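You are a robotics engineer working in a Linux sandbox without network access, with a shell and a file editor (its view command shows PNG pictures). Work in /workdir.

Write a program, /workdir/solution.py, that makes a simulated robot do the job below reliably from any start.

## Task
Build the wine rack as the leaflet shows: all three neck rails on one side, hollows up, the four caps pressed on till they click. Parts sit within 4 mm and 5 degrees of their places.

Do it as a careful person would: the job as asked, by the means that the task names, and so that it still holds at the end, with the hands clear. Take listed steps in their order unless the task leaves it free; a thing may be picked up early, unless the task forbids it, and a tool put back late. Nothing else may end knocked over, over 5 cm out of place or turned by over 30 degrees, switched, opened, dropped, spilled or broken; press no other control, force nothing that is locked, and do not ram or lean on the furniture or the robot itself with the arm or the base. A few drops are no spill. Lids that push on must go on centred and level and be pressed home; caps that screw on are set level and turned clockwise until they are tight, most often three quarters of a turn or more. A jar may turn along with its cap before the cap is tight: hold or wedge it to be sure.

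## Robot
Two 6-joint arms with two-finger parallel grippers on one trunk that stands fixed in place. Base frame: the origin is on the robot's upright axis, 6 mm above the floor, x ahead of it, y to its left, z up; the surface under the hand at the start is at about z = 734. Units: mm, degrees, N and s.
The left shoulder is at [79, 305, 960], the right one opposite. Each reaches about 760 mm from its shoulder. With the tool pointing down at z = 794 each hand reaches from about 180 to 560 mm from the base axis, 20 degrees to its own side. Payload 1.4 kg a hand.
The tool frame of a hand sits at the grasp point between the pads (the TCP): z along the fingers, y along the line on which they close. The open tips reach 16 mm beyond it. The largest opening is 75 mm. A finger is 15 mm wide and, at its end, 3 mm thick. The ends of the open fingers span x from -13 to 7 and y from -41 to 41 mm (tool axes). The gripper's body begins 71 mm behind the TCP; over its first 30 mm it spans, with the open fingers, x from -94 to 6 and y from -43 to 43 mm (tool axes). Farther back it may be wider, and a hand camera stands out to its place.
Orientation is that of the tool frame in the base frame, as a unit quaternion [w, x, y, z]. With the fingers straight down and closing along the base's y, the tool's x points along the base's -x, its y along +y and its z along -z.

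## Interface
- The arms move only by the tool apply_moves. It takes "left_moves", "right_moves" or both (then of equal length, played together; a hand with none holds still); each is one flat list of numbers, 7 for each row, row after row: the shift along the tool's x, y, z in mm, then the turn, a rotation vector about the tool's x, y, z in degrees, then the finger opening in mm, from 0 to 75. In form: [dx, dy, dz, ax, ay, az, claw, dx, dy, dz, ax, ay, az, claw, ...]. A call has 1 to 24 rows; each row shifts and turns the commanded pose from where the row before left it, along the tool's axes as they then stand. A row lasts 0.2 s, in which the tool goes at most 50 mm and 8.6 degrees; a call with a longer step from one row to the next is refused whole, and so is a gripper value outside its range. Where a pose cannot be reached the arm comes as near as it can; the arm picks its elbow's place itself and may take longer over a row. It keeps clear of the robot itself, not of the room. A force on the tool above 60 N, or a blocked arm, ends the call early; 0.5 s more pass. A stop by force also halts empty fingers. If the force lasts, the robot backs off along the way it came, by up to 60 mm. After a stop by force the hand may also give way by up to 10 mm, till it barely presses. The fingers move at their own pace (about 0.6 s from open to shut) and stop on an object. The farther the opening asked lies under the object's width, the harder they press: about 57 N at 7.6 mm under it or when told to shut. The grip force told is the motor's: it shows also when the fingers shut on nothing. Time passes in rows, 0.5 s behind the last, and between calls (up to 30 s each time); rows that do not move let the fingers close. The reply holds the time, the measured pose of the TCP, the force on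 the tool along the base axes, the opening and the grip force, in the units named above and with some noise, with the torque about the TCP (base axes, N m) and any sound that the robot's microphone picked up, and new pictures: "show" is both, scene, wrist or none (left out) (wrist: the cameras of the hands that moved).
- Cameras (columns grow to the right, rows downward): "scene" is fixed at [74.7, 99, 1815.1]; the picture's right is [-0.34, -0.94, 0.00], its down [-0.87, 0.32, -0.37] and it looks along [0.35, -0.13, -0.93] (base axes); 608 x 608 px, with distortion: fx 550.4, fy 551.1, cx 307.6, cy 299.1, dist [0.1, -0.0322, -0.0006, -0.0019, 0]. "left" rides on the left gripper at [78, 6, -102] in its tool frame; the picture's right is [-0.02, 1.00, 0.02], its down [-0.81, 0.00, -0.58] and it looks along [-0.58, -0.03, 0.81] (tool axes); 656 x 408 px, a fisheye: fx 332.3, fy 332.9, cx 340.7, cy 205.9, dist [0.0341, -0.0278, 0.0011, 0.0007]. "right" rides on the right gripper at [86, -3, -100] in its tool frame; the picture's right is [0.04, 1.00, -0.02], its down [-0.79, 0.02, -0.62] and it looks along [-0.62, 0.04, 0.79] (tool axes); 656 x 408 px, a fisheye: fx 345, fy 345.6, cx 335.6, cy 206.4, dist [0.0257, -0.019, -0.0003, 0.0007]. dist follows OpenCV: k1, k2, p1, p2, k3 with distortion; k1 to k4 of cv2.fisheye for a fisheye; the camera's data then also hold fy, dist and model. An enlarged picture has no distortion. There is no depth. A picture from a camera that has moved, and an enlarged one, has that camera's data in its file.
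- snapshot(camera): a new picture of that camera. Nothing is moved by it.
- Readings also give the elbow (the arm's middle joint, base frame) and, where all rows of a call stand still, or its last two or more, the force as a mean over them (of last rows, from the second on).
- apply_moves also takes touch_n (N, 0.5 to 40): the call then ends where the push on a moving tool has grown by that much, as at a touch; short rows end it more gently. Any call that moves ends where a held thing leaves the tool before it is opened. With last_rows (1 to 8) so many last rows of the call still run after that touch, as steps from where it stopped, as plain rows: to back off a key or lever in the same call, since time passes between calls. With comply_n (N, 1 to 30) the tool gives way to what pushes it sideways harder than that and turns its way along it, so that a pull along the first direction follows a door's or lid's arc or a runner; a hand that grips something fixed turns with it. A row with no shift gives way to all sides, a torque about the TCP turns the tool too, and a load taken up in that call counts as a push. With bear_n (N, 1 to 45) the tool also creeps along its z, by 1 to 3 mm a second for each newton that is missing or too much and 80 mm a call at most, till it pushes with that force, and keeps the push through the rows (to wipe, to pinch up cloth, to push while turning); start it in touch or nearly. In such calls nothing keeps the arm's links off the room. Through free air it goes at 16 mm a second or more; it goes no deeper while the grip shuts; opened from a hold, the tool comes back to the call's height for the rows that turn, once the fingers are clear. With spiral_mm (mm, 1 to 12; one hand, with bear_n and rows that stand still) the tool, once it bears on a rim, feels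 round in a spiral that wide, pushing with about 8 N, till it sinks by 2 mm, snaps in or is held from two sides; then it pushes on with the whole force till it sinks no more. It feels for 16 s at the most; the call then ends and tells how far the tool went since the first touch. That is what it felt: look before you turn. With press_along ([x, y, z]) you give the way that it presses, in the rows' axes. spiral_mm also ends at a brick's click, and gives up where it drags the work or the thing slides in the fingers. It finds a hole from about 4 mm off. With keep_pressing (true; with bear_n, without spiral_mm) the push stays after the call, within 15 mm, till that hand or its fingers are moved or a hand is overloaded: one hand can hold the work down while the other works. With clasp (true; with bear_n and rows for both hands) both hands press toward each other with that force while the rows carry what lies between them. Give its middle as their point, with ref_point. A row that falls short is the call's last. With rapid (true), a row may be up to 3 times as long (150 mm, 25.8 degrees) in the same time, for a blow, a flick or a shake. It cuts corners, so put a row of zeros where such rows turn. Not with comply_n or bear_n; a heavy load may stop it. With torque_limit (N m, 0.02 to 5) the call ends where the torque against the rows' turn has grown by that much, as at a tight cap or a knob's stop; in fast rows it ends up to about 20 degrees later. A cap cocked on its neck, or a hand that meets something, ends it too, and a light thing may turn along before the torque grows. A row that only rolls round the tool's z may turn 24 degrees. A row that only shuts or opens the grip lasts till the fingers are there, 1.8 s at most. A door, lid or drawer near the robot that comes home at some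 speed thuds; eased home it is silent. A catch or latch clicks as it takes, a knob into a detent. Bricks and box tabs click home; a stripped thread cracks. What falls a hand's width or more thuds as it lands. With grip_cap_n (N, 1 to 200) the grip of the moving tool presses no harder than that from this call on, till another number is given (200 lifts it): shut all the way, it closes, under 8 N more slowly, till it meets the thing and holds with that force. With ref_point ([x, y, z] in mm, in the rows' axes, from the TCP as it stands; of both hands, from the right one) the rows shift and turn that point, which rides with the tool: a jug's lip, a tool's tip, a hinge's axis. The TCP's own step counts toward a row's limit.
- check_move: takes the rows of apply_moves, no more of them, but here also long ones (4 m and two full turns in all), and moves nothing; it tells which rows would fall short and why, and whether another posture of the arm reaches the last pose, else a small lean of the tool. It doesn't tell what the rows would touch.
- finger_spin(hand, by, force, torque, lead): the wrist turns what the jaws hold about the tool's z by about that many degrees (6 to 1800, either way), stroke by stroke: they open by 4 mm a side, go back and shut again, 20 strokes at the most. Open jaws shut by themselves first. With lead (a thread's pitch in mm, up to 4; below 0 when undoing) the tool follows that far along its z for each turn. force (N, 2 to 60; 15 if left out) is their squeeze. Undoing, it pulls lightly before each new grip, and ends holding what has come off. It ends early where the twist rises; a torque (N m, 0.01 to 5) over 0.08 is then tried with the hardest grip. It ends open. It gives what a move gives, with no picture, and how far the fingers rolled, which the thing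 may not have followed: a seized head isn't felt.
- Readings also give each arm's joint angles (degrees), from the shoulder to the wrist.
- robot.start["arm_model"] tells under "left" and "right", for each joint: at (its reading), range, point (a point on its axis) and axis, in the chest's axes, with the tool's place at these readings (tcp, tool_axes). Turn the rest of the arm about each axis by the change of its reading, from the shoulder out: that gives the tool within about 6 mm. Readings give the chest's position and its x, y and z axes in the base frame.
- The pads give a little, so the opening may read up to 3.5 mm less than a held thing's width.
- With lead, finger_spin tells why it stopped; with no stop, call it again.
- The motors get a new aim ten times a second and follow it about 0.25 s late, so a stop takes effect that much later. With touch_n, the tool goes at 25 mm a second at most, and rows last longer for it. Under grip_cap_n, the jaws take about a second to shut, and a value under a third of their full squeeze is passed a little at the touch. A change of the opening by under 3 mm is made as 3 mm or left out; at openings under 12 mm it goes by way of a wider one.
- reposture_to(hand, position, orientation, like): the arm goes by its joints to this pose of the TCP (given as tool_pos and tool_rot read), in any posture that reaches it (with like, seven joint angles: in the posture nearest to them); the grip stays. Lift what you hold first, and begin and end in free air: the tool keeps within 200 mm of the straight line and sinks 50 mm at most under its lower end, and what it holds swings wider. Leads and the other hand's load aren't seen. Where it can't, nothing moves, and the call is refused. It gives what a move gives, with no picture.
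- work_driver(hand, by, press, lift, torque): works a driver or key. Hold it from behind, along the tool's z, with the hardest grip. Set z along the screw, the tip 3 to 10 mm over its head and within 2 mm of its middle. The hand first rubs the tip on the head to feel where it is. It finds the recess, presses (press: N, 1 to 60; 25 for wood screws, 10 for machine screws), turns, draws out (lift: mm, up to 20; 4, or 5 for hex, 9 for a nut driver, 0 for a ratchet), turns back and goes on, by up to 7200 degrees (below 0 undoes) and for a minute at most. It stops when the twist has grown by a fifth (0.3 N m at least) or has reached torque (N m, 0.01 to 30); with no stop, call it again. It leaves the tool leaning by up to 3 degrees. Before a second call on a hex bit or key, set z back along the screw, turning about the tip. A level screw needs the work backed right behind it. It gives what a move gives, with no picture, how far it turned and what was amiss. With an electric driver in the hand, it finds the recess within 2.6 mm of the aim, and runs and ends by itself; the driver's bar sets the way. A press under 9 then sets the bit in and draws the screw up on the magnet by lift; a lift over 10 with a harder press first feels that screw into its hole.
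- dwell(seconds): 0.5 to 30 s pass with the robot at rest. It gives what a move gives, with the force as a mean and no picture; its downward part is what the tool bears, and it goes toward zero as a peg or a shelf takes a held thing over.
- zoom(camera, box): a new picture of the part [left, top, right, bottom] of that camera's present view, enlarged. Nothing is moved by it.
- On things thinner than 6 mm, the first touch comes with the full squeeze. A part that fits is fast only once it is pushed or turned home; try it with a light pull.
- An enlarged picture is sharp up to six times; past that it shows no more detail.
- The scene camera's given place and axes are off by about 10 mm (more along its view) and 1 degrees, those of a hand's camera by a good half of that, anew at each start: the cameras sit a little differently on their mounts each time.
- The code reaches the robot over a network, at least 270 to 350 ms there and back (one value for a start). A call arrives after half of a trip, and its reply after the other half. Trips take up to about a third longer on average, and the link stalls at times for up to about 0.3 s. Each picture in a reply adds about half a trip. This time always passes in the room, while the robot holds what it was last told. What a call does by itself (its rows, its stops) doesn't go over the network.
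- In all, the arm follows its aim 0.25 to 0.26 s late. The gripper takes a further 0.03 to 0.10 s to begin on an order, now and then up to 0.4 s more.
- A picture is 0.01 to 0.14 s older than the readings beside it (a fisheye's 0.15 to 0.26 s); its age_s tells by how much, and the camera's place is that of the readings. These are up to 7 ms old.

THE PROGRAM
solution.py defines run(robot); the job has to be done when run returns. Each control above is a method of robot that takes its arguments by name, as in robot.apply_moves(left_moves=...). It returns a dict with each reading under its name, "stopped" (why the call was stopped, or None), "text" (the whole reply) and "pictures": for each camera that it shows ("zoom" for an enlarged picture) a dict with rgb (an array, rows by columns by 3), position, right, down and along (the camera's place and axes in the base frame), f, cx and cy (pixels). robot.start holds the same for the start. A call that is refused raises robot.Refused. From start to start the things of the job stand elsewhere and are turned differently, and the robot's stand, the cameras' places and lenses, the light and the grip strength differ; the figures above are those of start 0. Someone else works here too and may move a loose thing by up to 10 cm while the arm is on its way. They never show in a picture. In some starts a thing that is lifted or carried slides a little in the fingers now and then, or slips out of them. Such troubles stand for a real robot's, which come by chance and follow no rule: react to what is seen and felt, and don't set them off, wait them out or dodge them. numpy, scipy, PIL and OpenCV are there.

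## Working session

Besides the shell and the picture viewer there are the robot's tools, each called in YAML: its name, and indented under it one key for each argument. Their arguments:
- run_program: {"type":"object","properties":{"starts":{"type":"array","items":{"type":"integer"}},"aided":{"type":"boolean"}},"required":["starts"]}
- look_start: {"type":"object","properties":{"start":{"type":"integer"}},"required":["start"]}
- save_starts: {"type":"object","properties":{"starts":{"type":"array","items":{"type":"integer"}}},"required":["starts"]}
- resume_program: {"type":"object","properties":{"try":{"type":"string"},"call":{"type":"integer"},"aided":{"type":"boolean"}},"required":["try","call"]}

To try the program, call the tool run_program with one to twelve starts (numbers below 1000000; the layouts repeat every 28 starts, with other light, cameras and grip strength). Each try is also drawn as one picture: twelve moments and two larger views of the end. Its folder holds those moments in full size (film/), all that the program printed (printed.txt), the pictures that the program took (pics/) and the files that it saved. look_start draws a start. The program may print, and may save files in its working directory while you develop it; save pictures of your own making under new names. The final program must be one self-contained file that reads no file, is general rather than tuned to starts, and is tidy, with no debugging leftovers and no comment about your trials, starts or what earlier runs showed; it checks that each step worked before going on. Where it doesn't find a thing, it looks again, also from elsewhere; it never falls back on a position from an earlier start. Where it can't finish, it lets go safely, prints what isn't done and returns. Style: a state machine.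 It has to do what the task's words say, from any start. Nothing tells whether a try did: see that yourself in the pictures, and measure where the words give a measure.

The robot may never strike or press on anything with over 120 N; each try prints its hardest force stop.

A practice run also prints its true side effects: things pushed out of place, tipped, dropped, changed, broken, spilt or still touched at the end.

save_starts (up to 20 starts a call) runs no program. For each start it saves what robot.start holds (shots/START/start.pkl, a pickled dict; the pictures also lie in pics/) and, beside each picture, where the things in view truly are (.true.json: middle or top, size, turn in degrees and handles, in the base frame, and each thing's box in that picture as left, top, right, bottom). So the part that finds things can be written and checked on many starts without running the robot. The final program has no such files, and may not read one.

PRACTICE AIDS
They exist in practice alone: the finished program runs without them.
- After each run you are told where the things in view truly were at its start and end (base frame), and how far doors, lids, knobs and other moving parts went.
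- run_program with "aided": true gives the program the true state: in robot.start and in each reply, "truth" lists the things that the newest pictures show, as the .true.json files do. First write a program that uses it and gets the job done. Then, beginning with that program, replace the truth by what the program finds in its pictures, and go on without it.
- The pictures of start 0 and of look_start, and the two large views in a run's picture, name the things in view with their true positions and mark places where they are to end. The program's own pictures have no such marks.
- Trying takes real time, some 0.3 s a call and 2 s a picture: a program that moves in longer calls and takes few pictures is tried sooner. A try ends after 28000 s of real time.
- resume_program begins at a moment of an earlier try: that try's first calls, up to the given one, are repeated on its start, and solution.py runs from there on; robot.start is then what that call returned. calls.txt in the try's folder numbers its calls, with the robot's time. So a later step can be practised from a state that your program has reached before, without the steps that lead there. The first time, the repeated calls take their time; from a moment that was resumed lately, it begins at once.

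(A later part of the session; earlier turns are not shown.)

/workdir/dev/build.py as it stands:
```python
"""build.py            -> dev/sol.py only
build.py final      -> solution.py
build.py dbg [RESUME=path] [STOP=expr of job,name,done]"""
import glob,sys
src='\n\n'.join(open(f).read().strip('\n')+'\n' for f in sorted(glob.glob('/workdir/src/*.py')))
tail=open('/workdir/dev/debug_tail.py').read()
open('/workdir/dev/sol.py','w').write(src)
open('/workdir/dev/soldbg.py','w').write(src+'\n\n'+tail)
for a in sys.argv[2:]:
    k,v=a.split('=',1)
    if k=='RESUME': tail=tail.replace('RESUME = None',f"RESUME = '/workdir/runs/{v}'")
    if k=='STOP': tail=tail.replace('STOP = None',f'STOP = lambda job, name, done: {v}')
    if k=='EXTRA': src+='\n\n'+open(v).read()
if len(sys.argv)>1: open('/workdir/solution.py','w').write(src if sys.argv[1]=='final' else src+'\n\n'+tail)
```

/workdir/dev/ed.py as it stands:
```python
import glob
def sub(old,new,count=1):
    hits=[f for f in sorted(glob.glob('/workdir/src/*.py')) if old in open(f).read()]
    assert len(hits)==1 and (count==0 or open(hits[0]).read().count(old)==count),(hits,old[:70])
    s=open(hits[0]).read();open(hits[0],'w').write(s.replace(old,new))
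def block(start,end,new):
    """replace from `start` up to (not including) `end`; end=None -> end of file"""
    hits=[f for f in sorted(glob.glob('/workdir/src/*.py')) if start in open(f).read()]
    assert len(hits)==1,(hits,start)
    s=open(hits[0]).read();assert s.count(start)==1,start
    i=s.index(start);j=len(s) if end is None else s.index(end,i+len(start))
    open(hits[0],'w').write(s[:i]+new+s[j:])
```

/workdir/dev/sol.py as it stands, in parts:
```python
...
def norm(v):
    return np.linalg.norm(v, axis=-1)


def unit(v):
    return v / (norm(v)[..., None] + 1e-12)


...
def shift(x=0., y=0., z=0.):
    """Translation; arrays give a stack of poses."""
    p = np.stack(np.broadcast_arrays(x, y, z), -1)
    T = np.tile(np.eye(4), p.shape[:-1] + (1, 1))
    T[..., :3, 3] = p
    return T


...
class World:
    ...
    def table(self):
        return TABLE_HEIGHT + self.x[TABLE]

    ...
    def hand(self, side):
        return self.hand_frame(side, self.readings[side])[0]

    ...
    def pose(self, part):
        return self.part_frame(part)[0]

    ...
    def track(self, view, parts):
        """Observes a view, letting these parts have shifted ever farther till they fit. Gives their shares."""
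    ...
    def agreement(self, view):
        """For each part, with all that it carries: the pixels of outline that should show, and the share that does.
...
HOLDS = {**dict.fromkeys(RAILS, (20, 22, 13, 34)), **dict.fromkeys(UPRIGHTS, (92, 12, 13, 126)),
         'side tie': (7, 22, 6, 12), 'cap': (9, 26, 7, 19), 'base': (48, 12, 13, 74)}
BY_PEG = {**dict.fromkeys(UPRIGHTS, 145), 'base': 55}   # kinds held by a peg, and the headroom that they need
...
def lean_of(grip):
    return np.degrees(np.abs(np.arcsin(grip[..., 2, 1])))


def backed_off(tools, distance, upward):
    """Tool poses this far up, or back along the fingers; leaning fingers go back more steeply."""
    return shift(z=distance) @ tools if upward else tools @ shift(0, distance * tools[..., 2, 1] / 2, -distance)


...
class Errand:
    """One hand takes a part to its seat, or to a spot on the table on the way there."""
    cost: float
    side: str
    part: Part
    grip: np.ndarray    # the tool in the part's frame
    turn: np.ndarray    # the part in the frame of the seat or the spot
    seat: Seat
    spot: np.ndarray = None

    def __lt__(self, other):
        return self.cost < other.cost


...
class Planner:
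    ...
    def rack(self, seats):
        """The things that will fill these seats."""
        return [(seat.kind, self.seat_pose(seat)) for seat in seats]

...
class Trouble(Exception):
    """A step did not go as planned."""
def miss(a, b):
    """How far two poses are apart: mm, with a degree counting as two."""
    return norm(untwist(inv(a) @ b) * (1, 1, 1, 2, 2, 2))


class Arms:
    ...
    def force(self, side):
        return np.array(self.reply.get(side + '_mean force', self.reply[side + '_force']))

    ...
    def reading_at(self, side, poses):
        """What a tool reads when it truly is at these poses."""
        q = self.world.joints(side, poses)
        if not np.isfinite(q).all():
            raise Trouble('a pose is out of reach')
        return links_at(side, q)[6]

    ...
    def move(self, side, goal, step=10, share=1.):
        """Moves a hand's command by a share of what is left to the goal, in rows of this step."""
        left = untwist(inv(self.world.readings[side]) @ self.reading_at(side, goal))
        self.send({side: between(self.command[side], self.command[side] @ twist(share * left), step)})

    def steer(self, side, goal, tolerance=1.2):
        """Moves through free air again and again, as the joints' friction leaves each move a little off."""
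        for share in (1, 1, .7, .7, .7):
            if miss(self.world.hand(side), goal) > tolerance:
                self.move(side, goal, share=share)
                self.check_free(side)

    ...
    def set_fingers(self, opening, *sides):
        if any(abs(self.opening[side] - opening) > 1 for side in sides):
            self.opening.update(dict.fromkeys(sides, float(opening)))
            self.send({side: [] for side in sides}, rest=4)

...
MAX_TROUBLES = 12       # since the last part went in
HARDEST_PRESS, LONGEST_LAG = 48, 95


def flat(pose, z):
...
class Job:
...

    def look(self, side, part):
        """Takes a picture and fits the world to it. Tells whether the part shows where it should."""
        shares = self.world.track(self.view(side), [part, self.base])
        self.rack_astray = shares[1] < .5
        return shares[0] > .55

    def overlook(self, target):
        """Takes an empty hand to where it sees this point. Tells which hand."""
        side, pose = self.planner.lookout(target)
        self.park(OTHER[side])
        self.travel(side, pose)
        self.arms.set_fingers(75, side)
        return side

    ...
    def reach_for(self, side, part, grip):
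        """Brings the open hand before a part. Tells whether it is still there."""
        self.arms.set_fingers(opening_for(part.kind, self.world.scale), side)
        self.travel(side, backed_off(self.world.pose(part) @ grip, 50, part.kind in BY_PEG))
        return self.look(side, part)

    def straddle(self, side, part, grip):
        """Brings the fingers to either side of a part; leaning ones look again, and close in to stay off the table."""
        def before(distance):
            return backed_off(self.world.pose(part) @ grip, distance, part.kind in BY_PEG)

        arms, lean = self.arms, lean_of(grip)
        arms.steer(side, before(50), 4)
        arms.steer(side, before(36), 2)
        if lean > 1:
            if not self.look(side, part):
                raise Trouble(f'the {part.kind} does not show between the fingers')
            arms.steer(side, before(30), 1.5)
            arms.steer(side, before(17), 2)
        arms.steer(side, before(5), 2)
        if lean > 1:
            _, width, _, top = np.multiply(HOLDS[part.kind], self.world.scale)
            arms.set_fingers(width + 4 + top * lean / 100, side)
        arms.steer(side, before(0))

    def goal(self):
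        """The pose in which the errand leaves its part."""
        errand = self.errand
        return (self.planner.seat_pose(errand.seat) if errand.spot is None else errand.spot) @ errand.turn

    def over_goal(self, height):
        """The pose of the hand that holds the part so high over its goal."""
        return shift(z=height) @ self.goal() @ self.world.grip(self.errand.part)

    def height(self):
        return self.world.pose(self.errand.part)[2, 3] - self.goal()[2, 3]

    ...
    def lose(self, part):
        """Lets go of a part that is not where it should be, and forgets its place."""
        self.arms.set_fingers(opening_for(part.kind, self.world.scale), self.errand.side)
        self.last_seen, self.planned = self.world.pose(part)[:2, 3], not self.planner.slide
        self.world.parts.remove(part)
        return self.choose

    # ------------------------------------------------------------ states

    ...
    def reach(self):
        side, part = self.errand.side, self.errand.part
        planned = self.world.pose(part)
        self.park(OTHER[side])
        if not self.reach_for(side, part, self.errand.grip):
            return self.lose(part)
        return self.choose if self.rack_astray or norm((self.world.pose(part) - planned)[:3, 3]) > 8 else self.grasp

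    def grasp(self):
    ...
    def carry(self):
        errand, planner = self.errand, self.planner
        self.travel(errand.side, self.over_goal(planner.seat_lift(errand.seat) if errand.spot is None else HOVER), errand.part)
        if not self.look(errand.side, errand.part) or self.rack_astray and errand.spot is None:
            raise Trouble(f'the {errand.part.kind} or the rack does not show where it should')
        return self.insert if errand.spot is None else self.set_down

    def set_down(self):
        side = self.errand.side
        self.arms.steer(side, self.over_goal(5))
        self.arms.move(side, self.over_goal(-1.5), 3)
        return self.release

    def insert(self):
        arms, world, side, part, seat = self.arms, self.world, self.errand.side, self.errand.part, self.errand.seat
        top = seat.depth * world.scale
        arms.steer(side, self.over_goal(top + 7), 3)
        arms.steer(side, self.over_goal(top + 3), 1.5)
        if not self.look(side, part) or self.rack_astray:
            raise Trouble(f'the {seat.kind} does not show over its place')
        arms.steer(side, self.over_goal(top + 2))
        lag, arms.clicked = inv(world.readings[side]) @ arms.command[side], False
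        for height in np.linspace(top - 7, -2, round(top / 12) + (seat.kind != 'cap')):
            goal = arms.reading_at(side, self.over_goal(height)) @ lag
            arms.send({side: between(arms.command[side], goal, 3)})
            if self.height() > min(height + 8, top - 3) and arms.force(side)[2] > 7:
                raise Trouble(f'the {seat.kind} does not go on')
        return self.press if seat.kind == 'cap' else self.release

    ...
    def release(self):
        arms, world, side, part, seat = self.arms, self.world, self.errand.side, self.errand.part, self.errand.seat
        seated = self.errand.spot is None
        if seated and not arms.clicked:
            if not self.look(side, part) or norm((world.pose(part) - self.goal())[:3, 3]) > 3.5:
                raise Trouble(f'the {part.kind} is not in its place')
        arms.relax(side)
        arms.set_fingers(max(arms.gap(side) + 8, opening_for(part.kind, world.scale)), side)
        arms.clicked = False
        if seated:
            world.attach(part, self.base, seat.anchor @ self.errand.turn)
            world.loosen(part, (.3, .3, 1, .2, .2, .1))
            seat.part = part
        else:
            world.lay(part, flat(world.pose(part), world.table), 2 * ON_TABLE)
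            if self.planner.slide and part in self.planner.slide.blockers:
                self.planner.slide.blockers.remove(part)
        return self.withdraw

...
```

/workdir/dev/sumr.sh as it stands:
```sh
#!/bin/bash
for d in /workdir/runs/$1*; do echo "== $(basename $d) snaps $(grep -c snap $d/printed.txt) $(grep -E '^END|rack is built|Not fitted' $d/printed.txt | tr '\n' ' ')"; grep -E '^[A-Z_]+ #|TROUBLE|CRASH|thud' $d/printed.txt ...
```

```bash
cd /workdir/dev; cat > e1.py <<'E'
from ed import *
block('    def look(self, side, part):','    def overlook(', '''    def look(self, side, part):
        """Takes a picture and fits the world to it. Tells whether the part shows where it should."""
        view = self.view(side)
        rack_in_view = self.world.agreement(view)[self.base][0] > 150
        share, *rack = self.world.track(view, [part, self.base] if rack_in_view else [part])
        if rack_in_view:
            self.rack_astray = rack[0] < .5
        return share > (.45 if part.holder == side else .55)

''')
block('    def straddle(self','    def goal(', '''    def straddle(self, side, part, grip):
        """Brings the fingers to either side of a part. Leaning ones close in early, to stay off the table."""
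        def before(distance):
            return backed_off(self.world.pose(part) @ grip, distance, part.kind in BY_PEG or distance < 10)

        arms, lean = self.arms, lean_of(grip)
        arms.steer(side, before(50), 4)
        arms.steer(side, before(36), 2)
        if (lean > 1 or part.kind == 'cap') and not self.look(side, part):
            raise Trouble(f'the {part.kind} does not show between the fingers')
        if lean > 1:
            arms.steer(side, before(30), 1.5)
            arms.steer(side, before(17), 2)
        arms.steer(side, before(5), 2)
        if lean > 1:
            _, width, _, top = np.multiply(HOLDS[part.kind], self.world.scale)
            arms.set_fingers(width + 4 + top * lean / 100, side)
        arms.steer(side, before(0))

''')
sub('''        self.world.parts.remove(part)
        return self.choose
''','''        self.world.parts.remove(part)
        self.troubles += 1
        return self.choose
''')
sub('''        if not self.reach_for(side, part, self.errand.grip):
            return self.lose(part)
        return self.choose if self.rack_astray or norm((self.world.pose(part) - planned)[:3, 3]) > 8 else self.grasp
''','''        if not self.reach_for(side, part, self.errand.grip) or norm((self.world.pose(part) - planned)[:3, 3]) > 8:
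            return self.lose(part)
        return self.choose if self.rack_astray else self.grasp
''')
sub('''        if not self.look(errand.side, errand.part) or self.rack_astray and errand.spot is None:
            raise Trouble(f'the {errand.part.kind} or the rack does not show where it should')
        return self.insert if errand.spot is None else self.set_down
''','''        shows = self.look(errand.side, errand.part)
        if errand.spot is not None:
            return self.set_down
        if not shows or self.rack_astray:
            raise Trouble(f'the {errand.part.kind} or the rack does not show where it should')
        return self.insert
''')
sub('''        arms.steer(side, self.over_goal(top + 2))
''','''        nudge = shift(*NUDGES[self.errand.misses % len(NUDGES)] * unit(world.hand(side)[:2, 0]))
        arms.steer(side, nudge @ self.over_goal(top + 2))
''')
sub('''            goal = arms.reading_at(side, self.over_goal(height)) @ lag
''','''            goal = arms.reading_at(side, nudge @ self.over_goal(height)) @ lag
''')
sub('''            if self.height() > min(height + 8, top - 3) and arms.force(side)[2] > 7:
''','''            if self.height() > min(height + 8, top - 3) and (arms.force(side)[2] > 7 or seat.kind == 'cap'):
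                self.errand.misses += 1
''')
sub('''HARDEST_PRESS, LONGEST_LAG = 48, 95
''','''HARDEST_PRESS, LONGEST_LAG = 48, 95
NUDGES = (.8, 3.5, -2)  # of the aim at a peg after so many misses: toward the camera, which tells depth least well
''')
sub('''    spot: np.ndarray = None

''','''    spot: np.ndarray = None
    misses: int = 0

''')
sub('''norm((world.pose(part) - self.goal())[:3, 3]) > 3.5:''','''miss(world.pose(part), self.goal()) > 11:''')
E
python e1.py && python build.py && grep -n -B3 -A22 'out of reach' ../runs/024_start125/printed.txt | cut -c1-170 | head -70
```

```text
101-  72 l2 gap36.7 F[-5.2 0.1 0.4] grip[-0.1 -2.0 -35.7 -0.2 -0.2 -0.2] 
102-    see base(0,0.80)[-1.6 -2.9 -0.4 -0.1 0.1 0.1] neck rail(450,0.93)[1.0 -3.0 -0.2 -0.1 0.0 0.1] low: s0.9384
103-  73 l3 gap36.7 F[-1.4 -0.0 0.5] grip[-0.4 -1.7 -30.0 -0.2 -0.4 -0.1] 
104:TROUBLE a pose is out of reach ['grasp', 'straddle', 'steer', 'move', 'reading_at']
105:Trouble: a pose is out of reach.
106-RECOVER #73 done 0 t374 
107-  74 l3 gap36.7 F[3.2 -0.4 -2.0] grip[-0.5 -0.6 -29.3 -0.4 -0.3 -0.1] 
108-  75 r3 gap26.7 F[-0.5 1.8 -1.8] 
109-CHOOSE #75 done 0 t376 
110-REACH #75 done 0 t378 left neck rail cost 13 tilt -15 lean 8 at [3.3 0.6 22.7] from [640.4 345.1 740.6] to spot [352.6 404.7 740.6]
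111-  76 l23 gap36.7 F[10.3 -0.3 1.4] grip[-31.8 -61.3 -190.8 8.2 -10.0 -93.4] 
112-  77 l22 gap36.7 F[0.8 -0.1 -0.4] grip[0.7 0.3 -48.8 0.1 -0.1 -0.4] 
113-  78 l2 gap36.7 F[-5.7 1.0 0.3] grip[0.7 0.0 -48.7 0.1 -0.1 -0.4] 
114-    see base(45,0.80)[-3.1 -1.9 -0.6 -0.0 0.1 -0.2] neck rail(709,0.80)[-1.6 -4.2 -0.7 -0.1 0.1 -0.1] low: s0.9398
115-GRASP #78 done 0 t389 
116-  79 l3 gap36.7 F[-5.8 0.6 1.1] grip[1.0 3.3 -50.9 -0.2 -0.1 -0.1] 
117-  80 l4 gap36.7 F[-1.7 -0.2 -0.2] grip[-0.8 1.1 -34.4 0.3 0.1 0.0] 
118-  81 l3 gap36.7 F[-3.7 -0.1 0.8] grip[0.1 3.6 -37.0 -0.1 0.1 -0.0] 
119-  82 l2 gap36.7 F[-2.9 0.3 0.5] grip[0.1 3.7 -37.0 -0.1 0.1 0.0] 
120-    see base(20,0.80)[-0.8 -3.8 -0.3 -0.0 -0.0 0.0] neck rail(560,0.52)[2.1 -3.8 -0.1 -0.0 -0.0 0.2] low: b6(407,0.48) s0.9414
121-    see base(20,0.80)[-0.6 -4.8 0.2 -0.1 0.1 0.1] neck rail(561,0.52)[2.3 -3.7 0.3 -0.1 0.0 0.2] low: s0.9403
122-    see base(20,0.80)[-0.5 -5.0 0.4 -0.1 0.1 0.2] neck rail(562,0.52)[2.3 -3.7 0.4 -0.1 0.0 0.2] low: s0.9399
123-    see base(20,0.80)[-0.5 -5.0 0.4 -0.1 0.1 0.2] neck rail(562,0.52)[2.3 -3.7 0.4 -0.1 0.0 0.2] low: s0.9399
124-TROUBLE the neck rail does not show between the fingers ['grasp', 'straddle']
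125-Trouble: the neck rail does not show between the fingers.
126-RECOVER #82 done 0 t394 
127-  83 l3 gap36.7 F[3.9 -0.5 -1.6] grip[-1.9 -1.4 -36.6 0.2 0.1 0.1] 
```

```bash
cd /workdir/dev; cat > e2.py <<'E'
from ed import *
sub("- planned)[:3, 3]) > 8:","- planned)[:3, 3]) > 12:")
sub('''        self.look(side, part)
        if part.troubles % 3 == 0 or self.troubles >= MAX_TROUBLES or self.rack_astray:
''','''        if not self.look(side, part) or self.rack_astray or part.troubles % 3 == 0 or self.troubles >= MAX_TROUBLES:
''')
sub('''        side = self.errand.side
        self.arms.steer(side, self.over_goal(5))
        self.arms.move(side, self.over_goal(-1.5), 3)
''','''        for height in (6, 3, -1.5):
            self.arms.move(self.errand.side, self.over_goal(height), 3)
''')
E
python e2.py && python build.py dbg; cp -r ../src src_025; df -h /workdir | tail -1; du -sh ../runs
```

```text
/dev/vda        252G  4.5G   77G   6% /
2.4G	../runs
```

run_program:
  starts: [144,147,148,152,154,156,159,163,166]

```text
start 144: the program ran to its end; ended at 2180 s after 890 calls; force stops 0; side effects: none; picture: runs/025_start144/film.png
truly, at the start (base frame, mm): wine rack base middle [421.0, 178.0, 773.0], turned -4.0 degrees; neck rail middle [314.0, 458.0, 751.0], turned -101.0 degrees; bottle rail middle [510.0, 455.0, 751.0], turned -102.0 degrees; rack upright middle [473.0, -35.0, 807.0], turned -32.0 degrees; rack upright middle [480.0, -77.0, 807.0], turned 158.0 degrees; rack upright middle [449.0, -135.0, 807.0], turned -48.0 degrees; rack upright middle [439.0, -214.0, 807.0], turned 141.0 degrees; neck rail middle [392.0, 481.0, 751.0], turned -103.0 degrees; bottle rail middle [577.0, 446.0, 751.0], turned -90.0 degrees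; rack upright middle [546.0, -61.0, 807.0], turned -101.0 degrees; rack upright middle [541.0, -98.0, 807.0], turned -37.0 degrees; rack upright middle [511.0, -187.0, 807.0], turned 109.0 degrees; rack upright middle [508.0, -243.0, 807.0], turned 8.0 degrees; neck rail middle [461.0, 442.0, 751.0], turned -100.0 degrees; bottle rail middle [655.0, 555.0, 751.0], turned 81.0 degrees; side tie middle [357.0, 25.0, 740.0], turned -177.0 degrees
truly, at the end (base frame, mm): wine rack base middle [394.0, 163.0, 773.0], turned 7.0 degrees; neck rail middle [404.0, 83.0, 770.0], turned -173.0 degrees; bottle rail middle [383.0, 244.0, 980.0], turned -173.0 degrees; rack upright middle [496.0, 258.0, 852.0], turned -5.0 degrees; rack upright middle [271.0, 230.0, 852.0], turned -157.0 degrees; rack upright middle [291.0, 69.0, 852.0], turned -172.0 degrees; neck rail middle [404.0, 83.0, 875.0], turned -173.0 degrees; bottle rail middle [384.0, 244.0, 875.0], turned -173.0 degrees; rack upright middle [496.0, 258.0, 957.0], turned -74.0 degrees; rack upright middle [517.0, 97.0, 957.0], turned -25.0 degrees; rack upright middle [271.0, 230.0, 957.0], turned 157.0 degrees; rack upright middle [291.0, 69.0, 957.0], turned 57.0 degrees; neck rail middle [404.0, 84.0, 980.0], turned -173.0 degrees; bottle rail middle [383.0, 244.0, 770.0], turned -173.0 degrees; side tie middle [506.0, 177.0, 1004.0], turned 97.0 degrees; side tie middle [281.0, 150.0, 1004.0], turned -83.0 degrees

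start 147: the program ran to its end; ended at 2031 s after 840 calls; force stops 0; side effects: none; picture: runs/025_start147/film.png
truly, at the start (base frame, mm): wine rack base middle [518.0, -16.0, 779.0], turned -99.0 degrees; neck rail middle [606.0, 265.0, 757.0], turned 85.0 degrees; bottle rail middle [406.0, 261.0, 757.0], turned 87.0 degrees; rack upright middle [459.0, -223.0, 813.0], turned 126.0 degrees; rack upright middle [441.0, -258.0, 813.0], turned 168.0 degrees; rack upright middle [414.0, -312.0, 813.0], turned -86.0 degrees; rack upright middle [405.0, -362.0, 813.0], turned -148.0 degrees; neck rail middle [488.0, 323.0, 757.0], turned -105.0 degrees; bottle rail middle [663.0, 257.0, 757.0], turned -91.0 degrees; rack upright middle [516.0, -245.0, 813.0], turned -110.0 degrees; rack upright middle [484.0, -272.0, 813.0], turned -23.0 degrees; rack upright middle [452.0, -351.0, 813.0], turned 42.0 degrees; rack upright middle [432.0, -385.0, 813.0], turned 132.0 degrees; neck rail middle [528.0, 285.0, 757.0], turned 70.0 degrees; bottle rail middle [724.0, 115.0, 757.0], turned -124.0 degrees; side tie middle [294.0, -155.0, 746.0], turned -106.0 degrees
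truly, at the end (base frame, mm): wine rack base middle [436.0, -10.0, 779.0], turned -68.0 degrees; neck rail middle [511.0, 21.0, 986.0], turned 112.0 degrees; bottle rail middle [361.0, -40.0, 881.0], turned 112.0 degrees; rack upright middle [554.0, -84.0, 858.0], turned 84.0 degrees; rack upright middle [404.0, -145.0, 858.0], turned -152.0 degrees; rack upright middle [318.0, 65.0, 858.0], turned -32.0 degrees; rack upright middle [468.0, 126.0, 858.0], turned -76.0 degrees; neck rail middle [511.0, 21.0, 881.0], turned 112.0 degrees; bottle rail middle [361.0, -40.0, 986.0], turned -68.0 degrees; rack upright middle [318.0, 65.0, 963.0], turned -57.0 degrees; rack upright middle [554.0, -84.0, 963.0], turned -11.0 degrees; rack upright middle [404.0, -145.0, 963.0], turned 59.0 degrees; rack upright middle [468.0, 126.0, 963.0], turned -156.0 degrees; neck rail middle [511.0, 21.0, 776.0], turned -68.0 degrees; bottle rail middle [361.0, -40.0, 776.0], turned 112.0 degrees; side tie middle [393.0, 95.0, 1009.0], turned -158.0 degrees

start 148: the program ran to its end; ended at 2811 s after 1210 calls; force stops 0; side effects: none; picture: runs/025_start148/film.png
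truly, at the start (base frame, mm): wine rack base middle [465.0, 35.0, 778.0], turned 72.0 degrees; neck rail middle [398.0, 382.0, 756.0], turned 70.0 degrees; bottle rail middle [573.0, 328.0, 756.0], turned -103.0 degrees; rack upright middle [430.0, -175.0, 813.0], turned 135.0 degrees; rack upright middle [408.0, -243.0, 813.0], turned 124.0 degrees; rack upright middle [398.0, -283.0, 813.0], turned 6.0 degrees; rack upright middle [420.0, -353.0, 813.0], turned 110.0 degrees; neck rail middle [705.0, 360.0, 756.0], turned -105.0 degrees; bottle rail middle [625.0, 302.0, 756.0], turned -110.0 degrees; rack upright middle [478.0, -184.0, 813.0], turned -93.0 degrees; rack upright middle [475.0, -222.0, 813.0], turned -139.0 degrees; rack upright middle [465.0, -290.0, 813.0], turned -110.0 degrees; rack upright middle [449.0, -375.0, 813.0], turned -81.0 degrees; neck rail middle [437.0, 358.0, 756.0], turned 70.0 degrees; bottle rail middle [498.0, 349.0, 756.0], turned 72.0 degrees; side tie middle [283.0, -165.0, 744.0], turned -93.0 degrees
truly, at the end (base frame, mm): wine rack base middle [361.0, 40.0, 778.0], turned 78.0 degrees; neck rail middle [444.0, 23.0, 883.0], turned 78.0 degrees; bottle rail middle [280.0, 56.0, 992.0], turned 78.0 degrees; rack upright middle [303.0, 171.0, 859.0], turned 174.0 degrees; rack upright middle [420.0, -92.0, 859.0], turned 158.0 degrees; rack upright middle [467.0, 138.0, 859.0], turned 65.0 degrees; rack upright middle [256.0, -58.0, 859.0], turned -153.0 degrees; neck rail middle [443.0, 23.0, 992.0], turned 78.0 degrees; bottle rail middle [280.0, 57.0, 883.0], turned 79.0 degrees; rack upright middle [420.0, -92.0, 968.0], turned -77.0 degrees; rack upright middle [467.0, 137.0, 968.0], turned -105.0 degrees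; rack upright middle [304.0, 171.0, 968.0], turned -51.0 degrees; rack upright middle [256.0, -58.0, 968.0], turned -19.0 degrees; neck rail middle [443.0, 23.0, 775.0], turned -102.0 degrees; bottle rail middle [280.0, 57.0, 775.0], turned -102.0 degrees; side tie middle [338.0, -75.0, 1016.0], turned 168.0 degrees

start 152: the program ran to its end; ended at 1801 s after 758 calls; force stops 0; side effects: none; picture: runs/025_start152/film.png
truly, at the start (base frame, mm): wine rack base middle [431.0, 64.0, 770.0], turned -8.0 degrees; neck rail middle [538.0, 400.0, 750.0], turned 99.0 degrees; bottle rail middle [257.0, 346.0, 750.0], turned 84.0 degrees; rack upright middle [467.0, -130.0, 803.0], turned -130.0 degrees; rack upright middle [481.0, -168.0, 803.0], turned -31.0 degrees; rack upright middle [509.0, -224.0, 803.0], turned 141.0 degrees; rack upright middle [512.0, -282.0, 803.0], turned -177.0 degrees; neck rail middle [337.0, 364.0, 750.0], turned -82.0 degrees; bottle rail middle [434.0, 406.0, 750.0], turned 100.0 degrees; rack upright middle [510.0, -123.0, 803.0], turned -69.0 degrees; rack upright middle [542.0, -168.0, 803.0], turned 158.0 degrees; rack upright middle [550.0, -241.0, 803.0], turned -91.0 degrees; rack upright middle [557.0, -287.0, 803.0], turned -172.0 degrees; neck rail middle [489.0, 385.0, 750.0], turned 105.0 degrees; bottle rail middle [389.0, 370.0, 750.0], turned 106.0 degrees; side tie middle [361.0, -236.0, 739.0], turned -84.0 degrees
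truly, at the end (base frame, mm): wine rack base middle [367.0, 70.0, 770.0], turned -55.0 degrees; neck rail middle [431.0, 114.0, 968.0], turned -55.0 degrees; bottle rail middle [304.0, 27.0, 767.0], turned -55.0 degrees; rack upright middle [369.0, 203.0, 845.0], turned -57.0 degrees; rack upright middle [242.0, 115.0, 845.0], turned 36.0 degrees; rack upright middle [492.0, 25.0, 845.0], turned 165.0 degrees; rack upright middle [365.0, -63.0, 845.0], turned -132.0 degrees; neck rail middle [431.0, 114.0, 767.0], turned 125.0 degrees; bottle rail middle [304.0, 26.0, 968.0], turned -56.0 degrees; rack upright middle [242.0, 115.0, 946.0], turned -22.0 degrees; rack upright middle [492.0, 25.0, 946.0], turned 179.0 degrees; rack upright middle [365.0, -63.0, 946.0], turned -39.0 degrees; rack upright middle [369.0, 203.0, 946.0], turned -106.0 degrees; neck rail middle [431.0, 114.0, 867.0], turned 125.0 degrees; bottle rail middle [304.0, 27.0, 867.0], turned 125.0 degrees; side tie middle [306.0, 159.0, 990.0], turned -145.0 degrees

start 154: the program ran to its end; ended at 2000 s after 816 calls; force stops 0; side effects: none; picture: runs/025_start154/film.png
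truly, at the start (base frame, mm): wine rack base middle [398.0, 307.0, 780.0], turned -94.0 degrees; neck rail middle [453.0, 629.0, 759.0], turned 91.0 degrees; bottle rail middle [281.0, 615.0, 759.0], turned -80.0 degrees; rack upright middle [419.0, 9.0, 813.0], turned 26.0 degrees; rack upright middle [453.0, -29.0, 813.0], turned -10.0 degrees; rack upright middle [468.0, -68.0, 813.0], turned 67.0 degrees; rack upright middle [480.0, -123.0, 813.0], turned 176.0 degrees; neck rail middle [210.0, 605.0, 759.0], turned -83.0 degrees; bottle rail middle [408.0, 592.0, 759.0], turned -89.0 degrees; rack upright middle [473.0, 61.0, 813.0], turned -26.0 degrees; rack upright middle [500.0, -15.0, 813.0], turned 159.0 degrees; rack upright middle [522.0, -44.0, 813.0], turned -116.0 degrees; rack upright middle [567.0, -96.0, 813.0], turned 166.0 degrees; neck rail middle [346.0, 605.0, 759.0], turned -83.0 degrees; bottle rail middle [155.0, 552.0, 759.0], turned -88.0 degrees; side tie middle [223.0, 47.0, 748.0], turned -81.0 degrees
truly, at the end (base frame, mm): wine rack base middle [353.0, 206.0, 780.0], turned -60.0 degrees; neck rail middle [422.0, 246.0, 982.0], turned -60.0 degrees; bottle rail middle [284.0, 167.0, 982.0], turned 120.0 degrees; rack upright middle [366.0, 342.0, 857.0], turned 92.0 degrees; rack upright middle [477.0, 150.0, 857.0], turned -9.0 degrees; rack upright middle [229.0, 262.0, 857.0], turned 127.0 degrees; rack upright middle [340.0, 71.0, 857.0], turned -142.0 degrees; neck rail middle [422.0, 246.0, 880.0], turned 120.0 degrees; bottle rail middle [284.0, 167.0, 880.0], turned 120.0 degrees; rack upright middle [366.0, 342.0, 960.0], turned 12.0 degrees; rack upright middle [477.0, 149.0, 960.0], turned 176.0 degrees; rack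 upright middle [229.0, 263.0, 960.0], turned -96.0 degrees; rack upright middle [340.0, 71.0, 960.0], turned -154.0 degrees; neck rail middle [421.0, 246.0, 777.0], turned 120.0 degrees; bottle rail middle [284.0, 167.0, 777.0], turned -60.0 degrees; side tie middle [409.0, 110.0, 1005.0], turned -150.0 degrees

start 156: the program ran to its end; ended at 1347 s after 532 calls; force stops 0; side effects: none; picture: runs/025_start156/film.png
truly, at the start (base frame, mm): wine rack base middle [371.0, 195.0, 787.0], turned 174.0 degrees; neck rail middle [422.0, 505.0, 766.0], turned 96.0 degrees; bottle rail middle [242.0, 516.0, 766.0], turned 88.0 degrees; rack upright middle [347.0, -62.0, 821.0], turned -119.0 degrees; rack upright middle [347.0, -122.0, 821.0], turned -125.0 degrees; rack upright middle [346.0, -182.0, 821.0], turned -171.0 degrees; rack upright middle [339.0, -224.0, 821.0], turned -99.0 degrees; neck rail middle [310.0, 471.0, 766.0], turned -85.0 degrees; bottle rail middle [482.0, 445.0, 766.0], turned -92.0 degrees; rack upright middle [419.0, -83.0, 821.0], turned -34.0 degrees; rack upright middle [407.0, -138.0, 821.0], turned -141.0 degrees; rack upright middle [395.0, -171.0, 821.0], turned -178.0 degrees; rack upright middle [411.0, -224.0, 821.0], turned 5.0 degrees; neck rail middle [363.0, 496.0, 766.0], turned -86.0 degrees; bottle rail middle [556.0, 480.0, 766.0], turned -102.0 degrees; side tie middle [178.0, -109.0, 755.0], turned -94.0 degrees
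truly, at the end (base frame, mm): wine rack base middle [384.0, 170.0, 787.0], turned 135.0 degrees; neck rail middle [441.0, 228.0, 993.0], turned -45.0 degrees; bottle rail middle [327.0, 114.0, 889.0], turned -45.0 degrees; rack upright middle [361.0, 307.0, 866.0], turned -67.0 degrees; rack upright middle [520.0, 147.0, 866.0], turned -89.0 degrees; rack upright middle [406.0, 34.0, 866.0], turned 164.0 degrees; rack upright middle [247.0, 193.0, 866.0], turned -48.0 degrees; neck rail middle [441.0, 227.0, 784.0], turned 135.0 degrees; bottle rail middle [326.0, 114.0, 784.0], turned 135.0 degrees; rack upright middle [520.0, 148.0, 970.0], turned -18.0 degrees; rack upright middle [361.0, 307.0, 970.0], turned -89.0 degrees; rack upright middle [247.0, 193.0, 970.0], turned -143.0 degrees; rack upright middle [406.0, 33.0, 970.0], turned 21.0 degrees; neck rail middle [441.0, 227.0, 889.0], turned 135.0 degrees; bottle rail middle [327.0, 113.0, 993.0], turned 135.0 degrees; side tie middle [178.0, -109.0, 755.0], turned -94.0 degrees

start 159: the program ran to its end; ended at 1901 s after 761 calls; force stops 0; side effects: none; picture: runs/025_start159/film.png
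truly, at the start (base frame, mm): wine rack base middle [340.0, 229.0, 782.0], turned -79.0 degrees; neck rail middle [188.0, 266.0, 761.0], turned 96.0 degrees; bottle rail middle [398.0, 542.0, 761.0], turned -87.0 degrees; rack upright middle [392.0, 35.0, 817.0], turned 68.0 degrees; rack upright middle [409.0, -24.0, 817.0], turned 150.0 degrees; rack upright middle [431.0, -64.0, 817.0], turned 74.0 degrees; rack upright middle [443.0, -142.0, 817.0], turned -148.0 degrees; neck rail middle [329.0, 571.0, 761.0], turned -79.0 degrees; bottle rail middle [174.0, 559.0, 761.0], turned -67.0 degrees; rack upright middle [455.0, 53.0, 817.0], turned -71.0 degrees; rack upright middle [470.0, -22.0, 817.0], turned -4.0 degrees; rack upright middle [472.0, -67.0, 817.0], turned -67.0 degrees; rack upright middle [485.0, -124.0, 817.0], turned 117.0 degrees; neck rail middle [458.0, 492.0, 761.0], turned -80.0 degrees; bottle rail middle [274.0, 523.0, 761.0], turned 101.0 degrees; side tie middle [250.0, -57.0, 749.0], turned -88.0 degrees
truly, at the end (base frame, mm): wine rack base middle [340.0, 232.0, 782.0], turned -79.0 degrees; neck rail middle [420.0, 249.0, 779.0], turned -78.0 degrees; bottle rail middle [259.0, 216.0, 885.0], turned 101.0 degrees; rack upright middle [237.0, 329.0, 862.0], turned 170.0 degrees; rack upright middle [397.0, 361.0, 862.0], turned -168.0 degrees; rack upright middle [443.0, 136.0, 862.0], turned 89.0 degrees; rack upright middle [282.0, 104.0, 862.0], turned -106.0 degrees; neck rail middle [421.0, 248.0, 992.0], turned -78.0 degrees; bottle rail middle [260.0, 216.0, 992.0], turned 102.0 degrees; rack upright middle [237.0, 328.0, 968.0], turned -28.0 degrees; rack upright middle [397.0, 361.0, 968.0], turned 43.0 degrees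; rack upright middle [443.0, 136.0, 968.0], turned -67.0 degrees; rack upright middle [283.0, 104.0, 968.0], turned 158.0 degrees; neck rail middle [420.0, 248.0, 885.0], turned 102.0 degrees; bottle rail middle [259.0, 217.0, 779.0], turned -79.0 degrees; side tie middle [317.0, 344.0, 1016.0], turned 11.0 degrees

start 163: the program ran to its end; ended at 1961 s after 802 calls; force stops 0; side effects: none; picture: runs/025_start163/film.png
truly, at the start (base frame, mm): wine rack base middle [531.0, 77.0, 776.0], turned 92.0 degrees; neck rail middle [245.0, 303.0, 753.0], turned 99.0 degrees; bottle rail middle [415.0, 431.0, 753.0], turned -80.0 degrees; rack upright middle [567.0, -119.0, 813.0], turned 57.0 degrees; rack upright middle [559.0, -164.0, 813.0], turned 29.0 degrees; rack upright middle [568.0, -266.0, 813.0], turned 80.0 degrees; rack upright middle [562.0, -314.0, 813.0], turned -87.0 degrees; neck rail middle [545.0, 444.0, 753.0], turned -89.0 degrees; bottle rail middle [499.0, 386.0, 753.0], turned -91.0 degrees; rack upright middle [636.0, -121.0, 813.0], turned -161.0 degrees; rack upright middle [621.0, -202.0, 813.0], turned -163.0 degrees; rack upright middle [633.0, -251.0, 813.0], turned 14.0 degrees; rack upright middle [628.0, -293.0, 813.0], turned -142.0 degrees; neck rail middle [375.0, 410.0, 753.0], turned -81.0 degrees; bottle rail middle [292.0, 395.0, 753.0], turned -84.0 degrees; side tie middle [350.0, -259.0, 741.0], turned -88.0 degrees
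truly, at the end (base frame, mm): wine rack base middle [388.0, 44.0, 776.0], turned 113.0 degrees; neck rail middle [467.0, 79.0, 773.0], turned -67.0 degrees; bottle rail middle [308.0, 10.0, 885.0], turned 113.0 degrees; rack upright middle [419.0, 190.0, 860.0], turned 88.0 degrees; rack upright middle [515.0, -33.0, 860.0], turned 60.0 degrees; rack upright middle [260.0, 122.0, 860.0], turned 137.0 degrees; rack upright middle [356.0, -101.0, 860.0], turned -56.0 degrees; neck rail middle [467.0, 78.0, 998.0], turned 113.0 degrees; bottle rail middle [308.0, 10.0, 998.0], turned 113.0 degrees; rack upright middle [419.0, 190.0, 973.0], turned -130.0 degrees; rack upright middle [260.0, 121.0, 973.0], turned -112.0 degrees; rack upright middle [515.0, -33.0, 973.0], turned 67.0 degrees; rack upright middle [356.0, -101.0, 973.0], turned -108.0 degrees; neck rail middle [467.0, 79.0, 885.0], turned 113.0 degrees; bottle rail middle [308.0, 10.0, 773.0], turned 113.0 degrees; side tie middle [436.0, -67.0, 1023.0], turned -157.0 degrees

start 166: the program ran to its end; ended at 1812 s after 753 calls; force stops 0; side effects: none; picture: runs/025_start166/film.png
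truly, at the start (base frame, mm): wine rack base middle [427.0, 146.0, 771.0], turned -72.0 degrees; neck rail middle [164.0, 364.0, 749.0], turned -79.0 degrees; bottle rail middle [229.0, 434.0, 749.0], turned 106.0 degrees; rack upright middle [445.0, -96.0, 808.0], turned -95.0 degrees; rack upright middle [473.0, -133.0, 808.0], turned -143.0 degrees; rack upright middle [506.0, -218.0, 808.0], turned 81.0 degrees; rack upright middle [538.0, -244.0, 808.0], turned 39.0 degrees; neck rail middle [332.0, 475.0, 749.0], turned 102.0 degrees; bottle rail middle [388.0, 473.0, 749.0], turned -74.0 degrees; rack upright middle [500.0, -43.0, 808.0], turned 88.0 degrees; rack upright middle [521.0, -85.0, 808.0], turned -42.0 degrees; rack upright middle [546.0, -170.0, 808.0], turned -176.0 degrees; rack upright middle [589.0, -227.0, 808.0], turned -129.0 degrees; neck rail middle [278.0, 457.0, 749.0], turned -74.0 degrees; bottle rail middle [456.0, 560.0, 749.0], turned -69.0 degrees; side tie middle [256.0, -88.0, 737.0], turned -76.0 degrees
truly, at the end (base frame, mm): wine rack base middle [373.0, 148.0, 771.0], turned -60.0 degrees; neck rail middle [448.0, 190.0, 768.0], turned 120.0 degrees; bottle rail middle [299.0, 105.0, 768.0], turned -60.0 degrees; rack upright middle [388.0, 294.0, 855.0], turned -77.0 degrees; rack upright middle [239.0, 209.0, 855.0], turned -101.0 degrees; rack upright middle [507.0, 86.0, 855.0], turned 116.0 degrees; rack upright middle [358.0, 1.0, 855.0], turned 99.0 degrees; neck rail middle [448.0, 190.0, 879.0], turned -60.0 degrees; bottle rail middle [299.0, 106.0, 879.0], turned 120.0 degrees; rack upright middle [388.0, 294.0, 966.0], turned 125.0 degrees; rack upright middle [507.0, 86.0, 966.0], turned -21.0 degrees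; rack upright middle [358.0, 1.0, 966.0], turned -157.0 degrees; rack upright middle [240.0, 209.0, 966.0], turned -49.0 degrees; neck rail middle [448.0, 191.0, 991.0], turned 120.0 degrees; bottle rail middle [299.0, 105.0, 991.0], turned 120.0 degrees; side tie middle [314.0, 252.0, 1015.0], turned 30.0 degrees
```

```bash
cd /workdir; dev/sumr.sh 025 150 24
```

```text
== 025_start144 snaps 4 The rack is built. END t3136 cpu229 
SET_DOWN #140 done 0 t580 
TROUBLE stopped in row 5 (left hand): the held thing left the tool; the commanded pose is now the measured one ['set_down', 'move', 'send']
CHOOSE #146 done 0 t590 
SEARCH #146 done 0 t590 
GRASP #228 done 1 t805 
TROUBLE a pose is out of reach ['grasp', 'straddle', 'steer', 'move', 'reading_at']
CHOOSE #443 done 7 t1376 
SEARCH #443 done 7 t1376 
GRASP #693 done 15 t2274 
TROUBLE something holds up the left hand ['grasp', 'straddle', 'steer', 'check_free']
CHOOSE #706 done 15 t2296 
SEARCH #706 done 15 t2296 
== 025_start147 snaps 4 The rack is built. END t3198 cpu186 
SET_DOWN #128 done 0 t563 
TROUBLE a pose is out of reach ['set_down', 'move', 'reading_at']
CARRY #131 done 0 t569 
TROUBLE a pose is out of reach ['carry', 'travel', 'way']
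CARRY #134 done 0 t575 
TROUBLE a pose is out of reach ['carry', 'travel', 'way']
CHOOSE #184 done 1 t704 
FIND_RACK #184 done 1 t704 
== 025_start148 snaps 4 The rack is built. END t3812 cpu258 
== 025_start152 snaps 4 The rack is built. END t2802 cpu167 
CHOOSE #495 done 12 t1615 
SEARCH #495 done 12 t1615 
== 025_start154 snaps 4 The rack is built. END t3207 cpu202 
INSERT #163 done 1 t675 
TROUBLE the bottle rail does not go on ['insert']
INSERT #175 done 1 t703 
TROUBLE the bottle rail does not go on ['insert']
INSERT #189 done 1 t739 
TROUBLE the bottle rail does not go on ['insert']
== 025_start156 snaps 0 Not fitted: 1 x side tie, 4 x cap END t2166 cpu165 
CHOOSE #504 done 15 t2022 
TROUBLE no part can be brought to its place ['choose']
CHOOSE #506 done 15 t2027 
TROUBLE no part can be brought to its place ['choose']
CHOOSE #508 done 15 t2032 
TROUBLE no part can be brought to its place ['choose']
CHOOSE #510 done 15 t2038 
TROUBLE no part can be brought to its place ['choose']
CHOOSE #512 done 15 t2043 
TROUBLE no part can be brought to its place ['choose']
CHOOSE #514 done 15 t2048 
TROUBLE no part can be brought to its place ['choose']
CHOOSE #516 done 15 t2053 
TROUBLE no part can be brought to its place ['choose']
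CHOOSE #518 done 15 t2058 
TROUBLE no part can be brought to its place ['choose']
CHOOSE #520 done 15 t2063 
TROUBLE no part can be brought to its place ['choose']
CHOOSE #522 done 15 t2068 
TROUBLE no part can be brought to its place ['choose']
CHOOSE #524 done 15 t2073 
TROUBLE no part can be brought to its place ['choose']
CHOOSE #526 done 15 t2084 
TROUBLE no part can be brought to its place ['choose']
== 025_start159 snaps 4 The rack is built. END t2999 cpu187 
== 025_start163 snaps 4 The rack is built. END t3144 cpu195 
CHOOSE #343 done 6 t1201 
SEARCH #343 done 6 t1201 
CHOOSE #533 done 12 t1809 
SEARCH #533 done 12 t1809 
== 025_start166 snaps 4 The rack is built. END t2860 cpu158 
```

```bash
cd /workdir; grep -E '^(REACH|SLIDE)' runs/025_start156/printed.txt | cut -c1-170; grep -E '^(REACH|SLIDE)' runs/025_start148/printed.txt | sed -E 's/ at \[[^]]*\]//' | cut -c1-140
```

```text
SLIDE_BASE #37 done 0 t281 
REACH #66 done 0 t371 left neck rail cost 3 tilt 0 lean 0 at [-4.2 0.0 23.1] from [317.6 468.7 750.7] to seat [445.8 223.2 768.7]
REACH #93 done 1 t444 left bottle rail cost 3 tilt 0 lean 0 at [-4.2 0.0 23.1] from [488.4 440.9 750.4] to seat [331.4 110.9 768.5]
REACH #121 done 2 t527 right lower upright cost 1 tilt 15 lean 0 at [-0.8 -4.7 94.2] from [347.9 -184.5 758.9] to seat [409.6 30.6 802.6]
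REACH #146 done 3 t601 right lower upright cost 1 tilt 25 lean 0 at [-4.8 -1.7 93.3] from [340.9 -226.3 759.6] to seat [252.3 190.6 803.4]
REACH #175 done 4 t691 left lower upright cost 2 tilt 30 lean 0 at [-2.6 4.4 92.9] from [349.1 -124.2 759.4] to seat [524.6 143.0 803.3]
REACH #208 done 5 t783 left lower upright cost 1 tilt 20 lean 0 at [-2.5 4.3 93.8] from [350.2 -64.0 759.6] to seat [367.0 304.1 803.5]
REACH #235 done 6 t861 left neck rail cost 1 tilt 10 lean 0 at [-4.6 0.0 22.3] from [370.6 493.3 751.2] to seat [446.0 223.1 873.7]
REACH #266 done 7 t976 left bottle rail cost 1 tilt 5 lean 0 at [-4.4 0.0 22.7] from [249.9 514.2 751.2] to seat [331.1 111.0 873.8]
REACH #295 done 8 t1095 right upper upright cost 2 tilt 25 lean 0 at [-4.8 -1.7 93.3] from [412.2 -226.7 759.7] to seat [409.9 30.9 907.9]
REACH #322 done 9 t1191 left upper upright cost 2 tilt 30 lean 0 at [-3.9 3.3 92.9] from [422.2 -85.6 759.4] to seat [524.9 143.6 907.6]
REACH #352 done 10 t1309 right upper upright cost 2 tilt 35 lean 0 at [-3.9 -3.3 92.4] from [397.1 -173.8 759.3] to seat [252.6 191.5 907.5]
REACH #383 done 11 t1425 left upper upright cost 2 tilt 40 lean 0 at [-2.6 4.4 92.0] from [408.7 -140.7 759.3] to seat [367.1 303.9 907.5]
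REACH #413 done 12 t1570 left neck rail cost 5 tilt 25 lean 0 at [-50.2 0.0 19.5] from [429.1 501.7 750.7] to seat [446.4 223.2 977.6]
REACH #444 done 13 t1725 left bottle rail cost 2 tilt 20 lean 0 at [-5.0 0.0 21.5] from [562.5 475.6 750.8] to seat [331.2 111.1 977.7]
REACH #474 done 14 t1871 right side tie cost 6 tilt 40 lean 0 at [-52.9 0.0 18.6] from [297.8 -47.3 750.7] to seat [467.5 87.6 1011.8]
REACH #37 done 0 t277 right side tie cost 2 tilt 5 lean 0 from [287.4 -164.7 745.6] to spot [403.0 -474.8 745.6]
SLIDE_BASE #58 done 0 t386 
REACH #86 done 0 t454 left neck rail cost 24 tilt 14 lean -24 from [714.1 353.5 741.3] to spot [263.8 -253.9 741.3]
REACH #114 done 0 t545 left bottle rail cost 14 tilt 25 lean -8 from [633.4 296.7 741.9] to spot [373.6 460.5 741.9]
REACH #141 done 0 t611 right side tie cost 18 tilt 20 lean 0 from [330.8 -218.3 741.3] to spot [512.1 19.8 741.3]
REACH #164 done 0 t685 right side tie cost 19 tilt 25 lean 0 from [512.1 19.7 741.1] to spot [519.4 8.2 741.1]
REACH #186 done 0 t724 right side tie cost 18 tilt 30 lean 0 from [520.2 8.6 741.0] to spot [525.1 39.3 741.0]
REACH #206 done 0 t760 right side tie cost 20 tilt 35 lean 0 from [526.8 41.1 741.1] to spot [521.3 60.1 741.1]
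REACH #225 done 0 t796 right side tie cost 19 tilt 35 lean 0 from [522.4 62.2 741.1] to spot [529.2 37.4 741.1]
REACH #246 done 0 t833 right side tie cost 21 tilt 40 lean 0 from [529.1 37.9 741.1] to spot [568.2 79.4 741.1]
REACH #269 done 0 t874 right side tie cost 20 tilt 40 lean 0 from [569.5 79.5 741.1] to spot [536.2 29.0 741.1]
REACH #289 done 0 t912 right side tie cost 19 tilt 35 lean 0 from [537.6 27.8 741.1] to spot [532.8 47.3 741.1]
REACH #312 done 0 t952 right side tie cost 20 tilt 35 lean 0 from [533.2 48.8 741.1] to spot [516.6 -15.4 741.1]
REACH #331 done 0 t989 right side tie cost 19 tilt 20 lean 0 from [517.0 -14.4 741.0] to spot [501.0 5.0 741.0]
REACH #349 done 0 t1027 right side tie cost 18 tilt 20 lean 0 from [503.2 7.6 740.9] to spot [518.1 6.7 740.9]
REACH #368 done 0 t1063 right side tie cost 20 tilt 20 lean 0 from [521.1 7.8 740.9] to spot [507.4 32.9 740.9]
REACH #388 done 0 t1100 right side tie cost 18 tilt 25 lean 0 from [509.2 34.5 740.8] to spot [524.1 33.6 740.8]
REACH #412 done 0 t1144 right side tie cost 18 tilt 30 lean 0 from [525.9 35.0 740.8] to spot [519.6 24.4 740.8]
REACH #432 done 0 t1182 right side tie cost 19 tilt 25 lean 0 from [520.9 25.2 740.8] to spot [510.1 43.6 740.8]
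REACH #450 done 0 t1217 right side tie cost 20 tilt 25 lean 0 from [506.9 46.6 740.8] to spot [516.6 36.9 740.8]
REACH #471 done 0 t1255 right side tie cost 20 tilt 25 lean 0 from [518.3 38.8 740.8] to spot [531.1 13.7 740.8]
REACH #490 done 0 t1291 right side tie cost 20 tilt 30 lean 0 from [532.6 15.6 740.8] to spot [533.5 30.7 740.8]
REACH #511 done 0 t1328 right side tie cost 18 tilt 30 lean 0 from [534.5 31.8 740.7] to spot [521.9 30.2 740.7]
REACH #529 done 0 t1362 right side tie cost 18 tilt 25 lean 0 from [521.4 31.7 740.7] to spot [517.9 4.1 740.7]
REACH #548 done 0 t1398 left side tie cost 13 tilt 35 lean 0 from [519.8 6.7 740.7] to spot [596.8 486.3 740.7]
REACH #571 done 0 t1464 right cap cost 5 tilt 45 lean 0 from [668.0 -57.9 740.6] to spot [547.7 128.8 740.6]
REACH #597 done 0 t1528 right cap cost 6 tilt 45 lean 0 from [719.7 -203.2 740.5] to spot [595.9 -448.6 740.5]
REACH #621 done 0 t1576 left neck rail cost 3 tilt 0 lean 0 from [447.3 354.3 740.4] to seat [449.0 20.2 759.2]
REACH #651 done 1 t1650 left bottle rail cost 2 tilt 0 lean 0 from [507.7 344.9 740.3] to seat [286.6 54.9 759.0]
REACH #678 done 2 t1722 right lower upright cost 2 tilt 40 lean 0 from [400.1 -285.2 748.8] to seat [474.0 134.4 794.2]
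REACH #709 done 3 t1805 right lower upright cost 1 tilt 25 lean 0 from [433.7 -177.2 748.8] to seat [310.9 170.0 794.4]
REACH #736 done 4 t1878 right lower upright cost 1 tilt 10 lean 0 from [411.3 -244.9 749.0] to seat [424.2 -93.6 794.5]
REACH #761 done 5 t1944 right lower upright cost 1 tilt 15 lean 0 from [421.3 -355.2 749.2] to seat [261.7 -58.2 794.6]
REACH #789 done 6 t2013 left neck rail cost 4 tilt -15 lean 0 from [408.1 378.5 740.4] to seat [449.1 20.1 867.5]
REACH #821 done 7 t2109 left bottle rail cost 1 tilt 5 lean 0 from [374.1 461.9 740.5] to seat [286.2 55.5 867.5]
REACH #852 done 8 t2213 right upper upright cost 3 tilt 50 lean 0 from [478.5 -225.1 749.1] to seat [473.9 134.1 902.9]
REACH #881 done 9 t2305 right upper upright cost 2 tilt 40 lean 0 from [467.2 -292.2 748.8] to seat [310.9 170.0 902.7]
REACH #905 done 10 t2400 right upper upright cost 1 tilt 20 lean 0 from [482.0 -187.0 748.8] to seat [422.9 -93.2 902.7]
REACH #929 done 11 t2482 right upper upright cost 1 tilt 15 lean 0 from [450.3 -377.6 749.0] to seat [261.5 -58.1 902.8]
REACH #955 done 12 t2565 left bottle rail cost 6 tilt 25 lean 0 from [582.0 323.1 740.4] to seat [286.1 56.2 975.8]
REACH #990 done 13 t2718 right neck rail cost 6 tilt 40 lean 0 from [264.6 -254.6 740.4] to seat [449.4 20.4 975.8]
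REACH #1023 done 14 t2854 right side tie cost 3 tilt 35 lean 0 from [402.0 -476.0 740.4] to seat [342.5 -75.7 1011.2]
REACH #1049 done 15 t2961 left side tie cost 3 tilt 30 lean 0 from [597.4 487.0 740.4] to seat [393.0 152.6 1011.2]
REACH #1079 done 16 t3074 right cap cost 5 tilt 40 lean 0 from [598.9 -450.2 740.4] to seat [311.1 169.4 1023.8]
REACH #1115 done 17 t3273 right cap cost 4 tilt 25 lean 0 from [235.7 -442.5 740.5] to seat [261.1 -56.9 1023.8]
REACH #1145 done 18 t3445 right cap cost 2 tilt 30 lean 0 from [577.4 -103.2 740.5] to seat [424.4 -93.2 1023.8]
REACH #1174 done 19 t3611 left cap cost 3 tilt 35 lean 0 from [549.1 130.4 740.5] to seat [474.1 135.0 1023.8]
```

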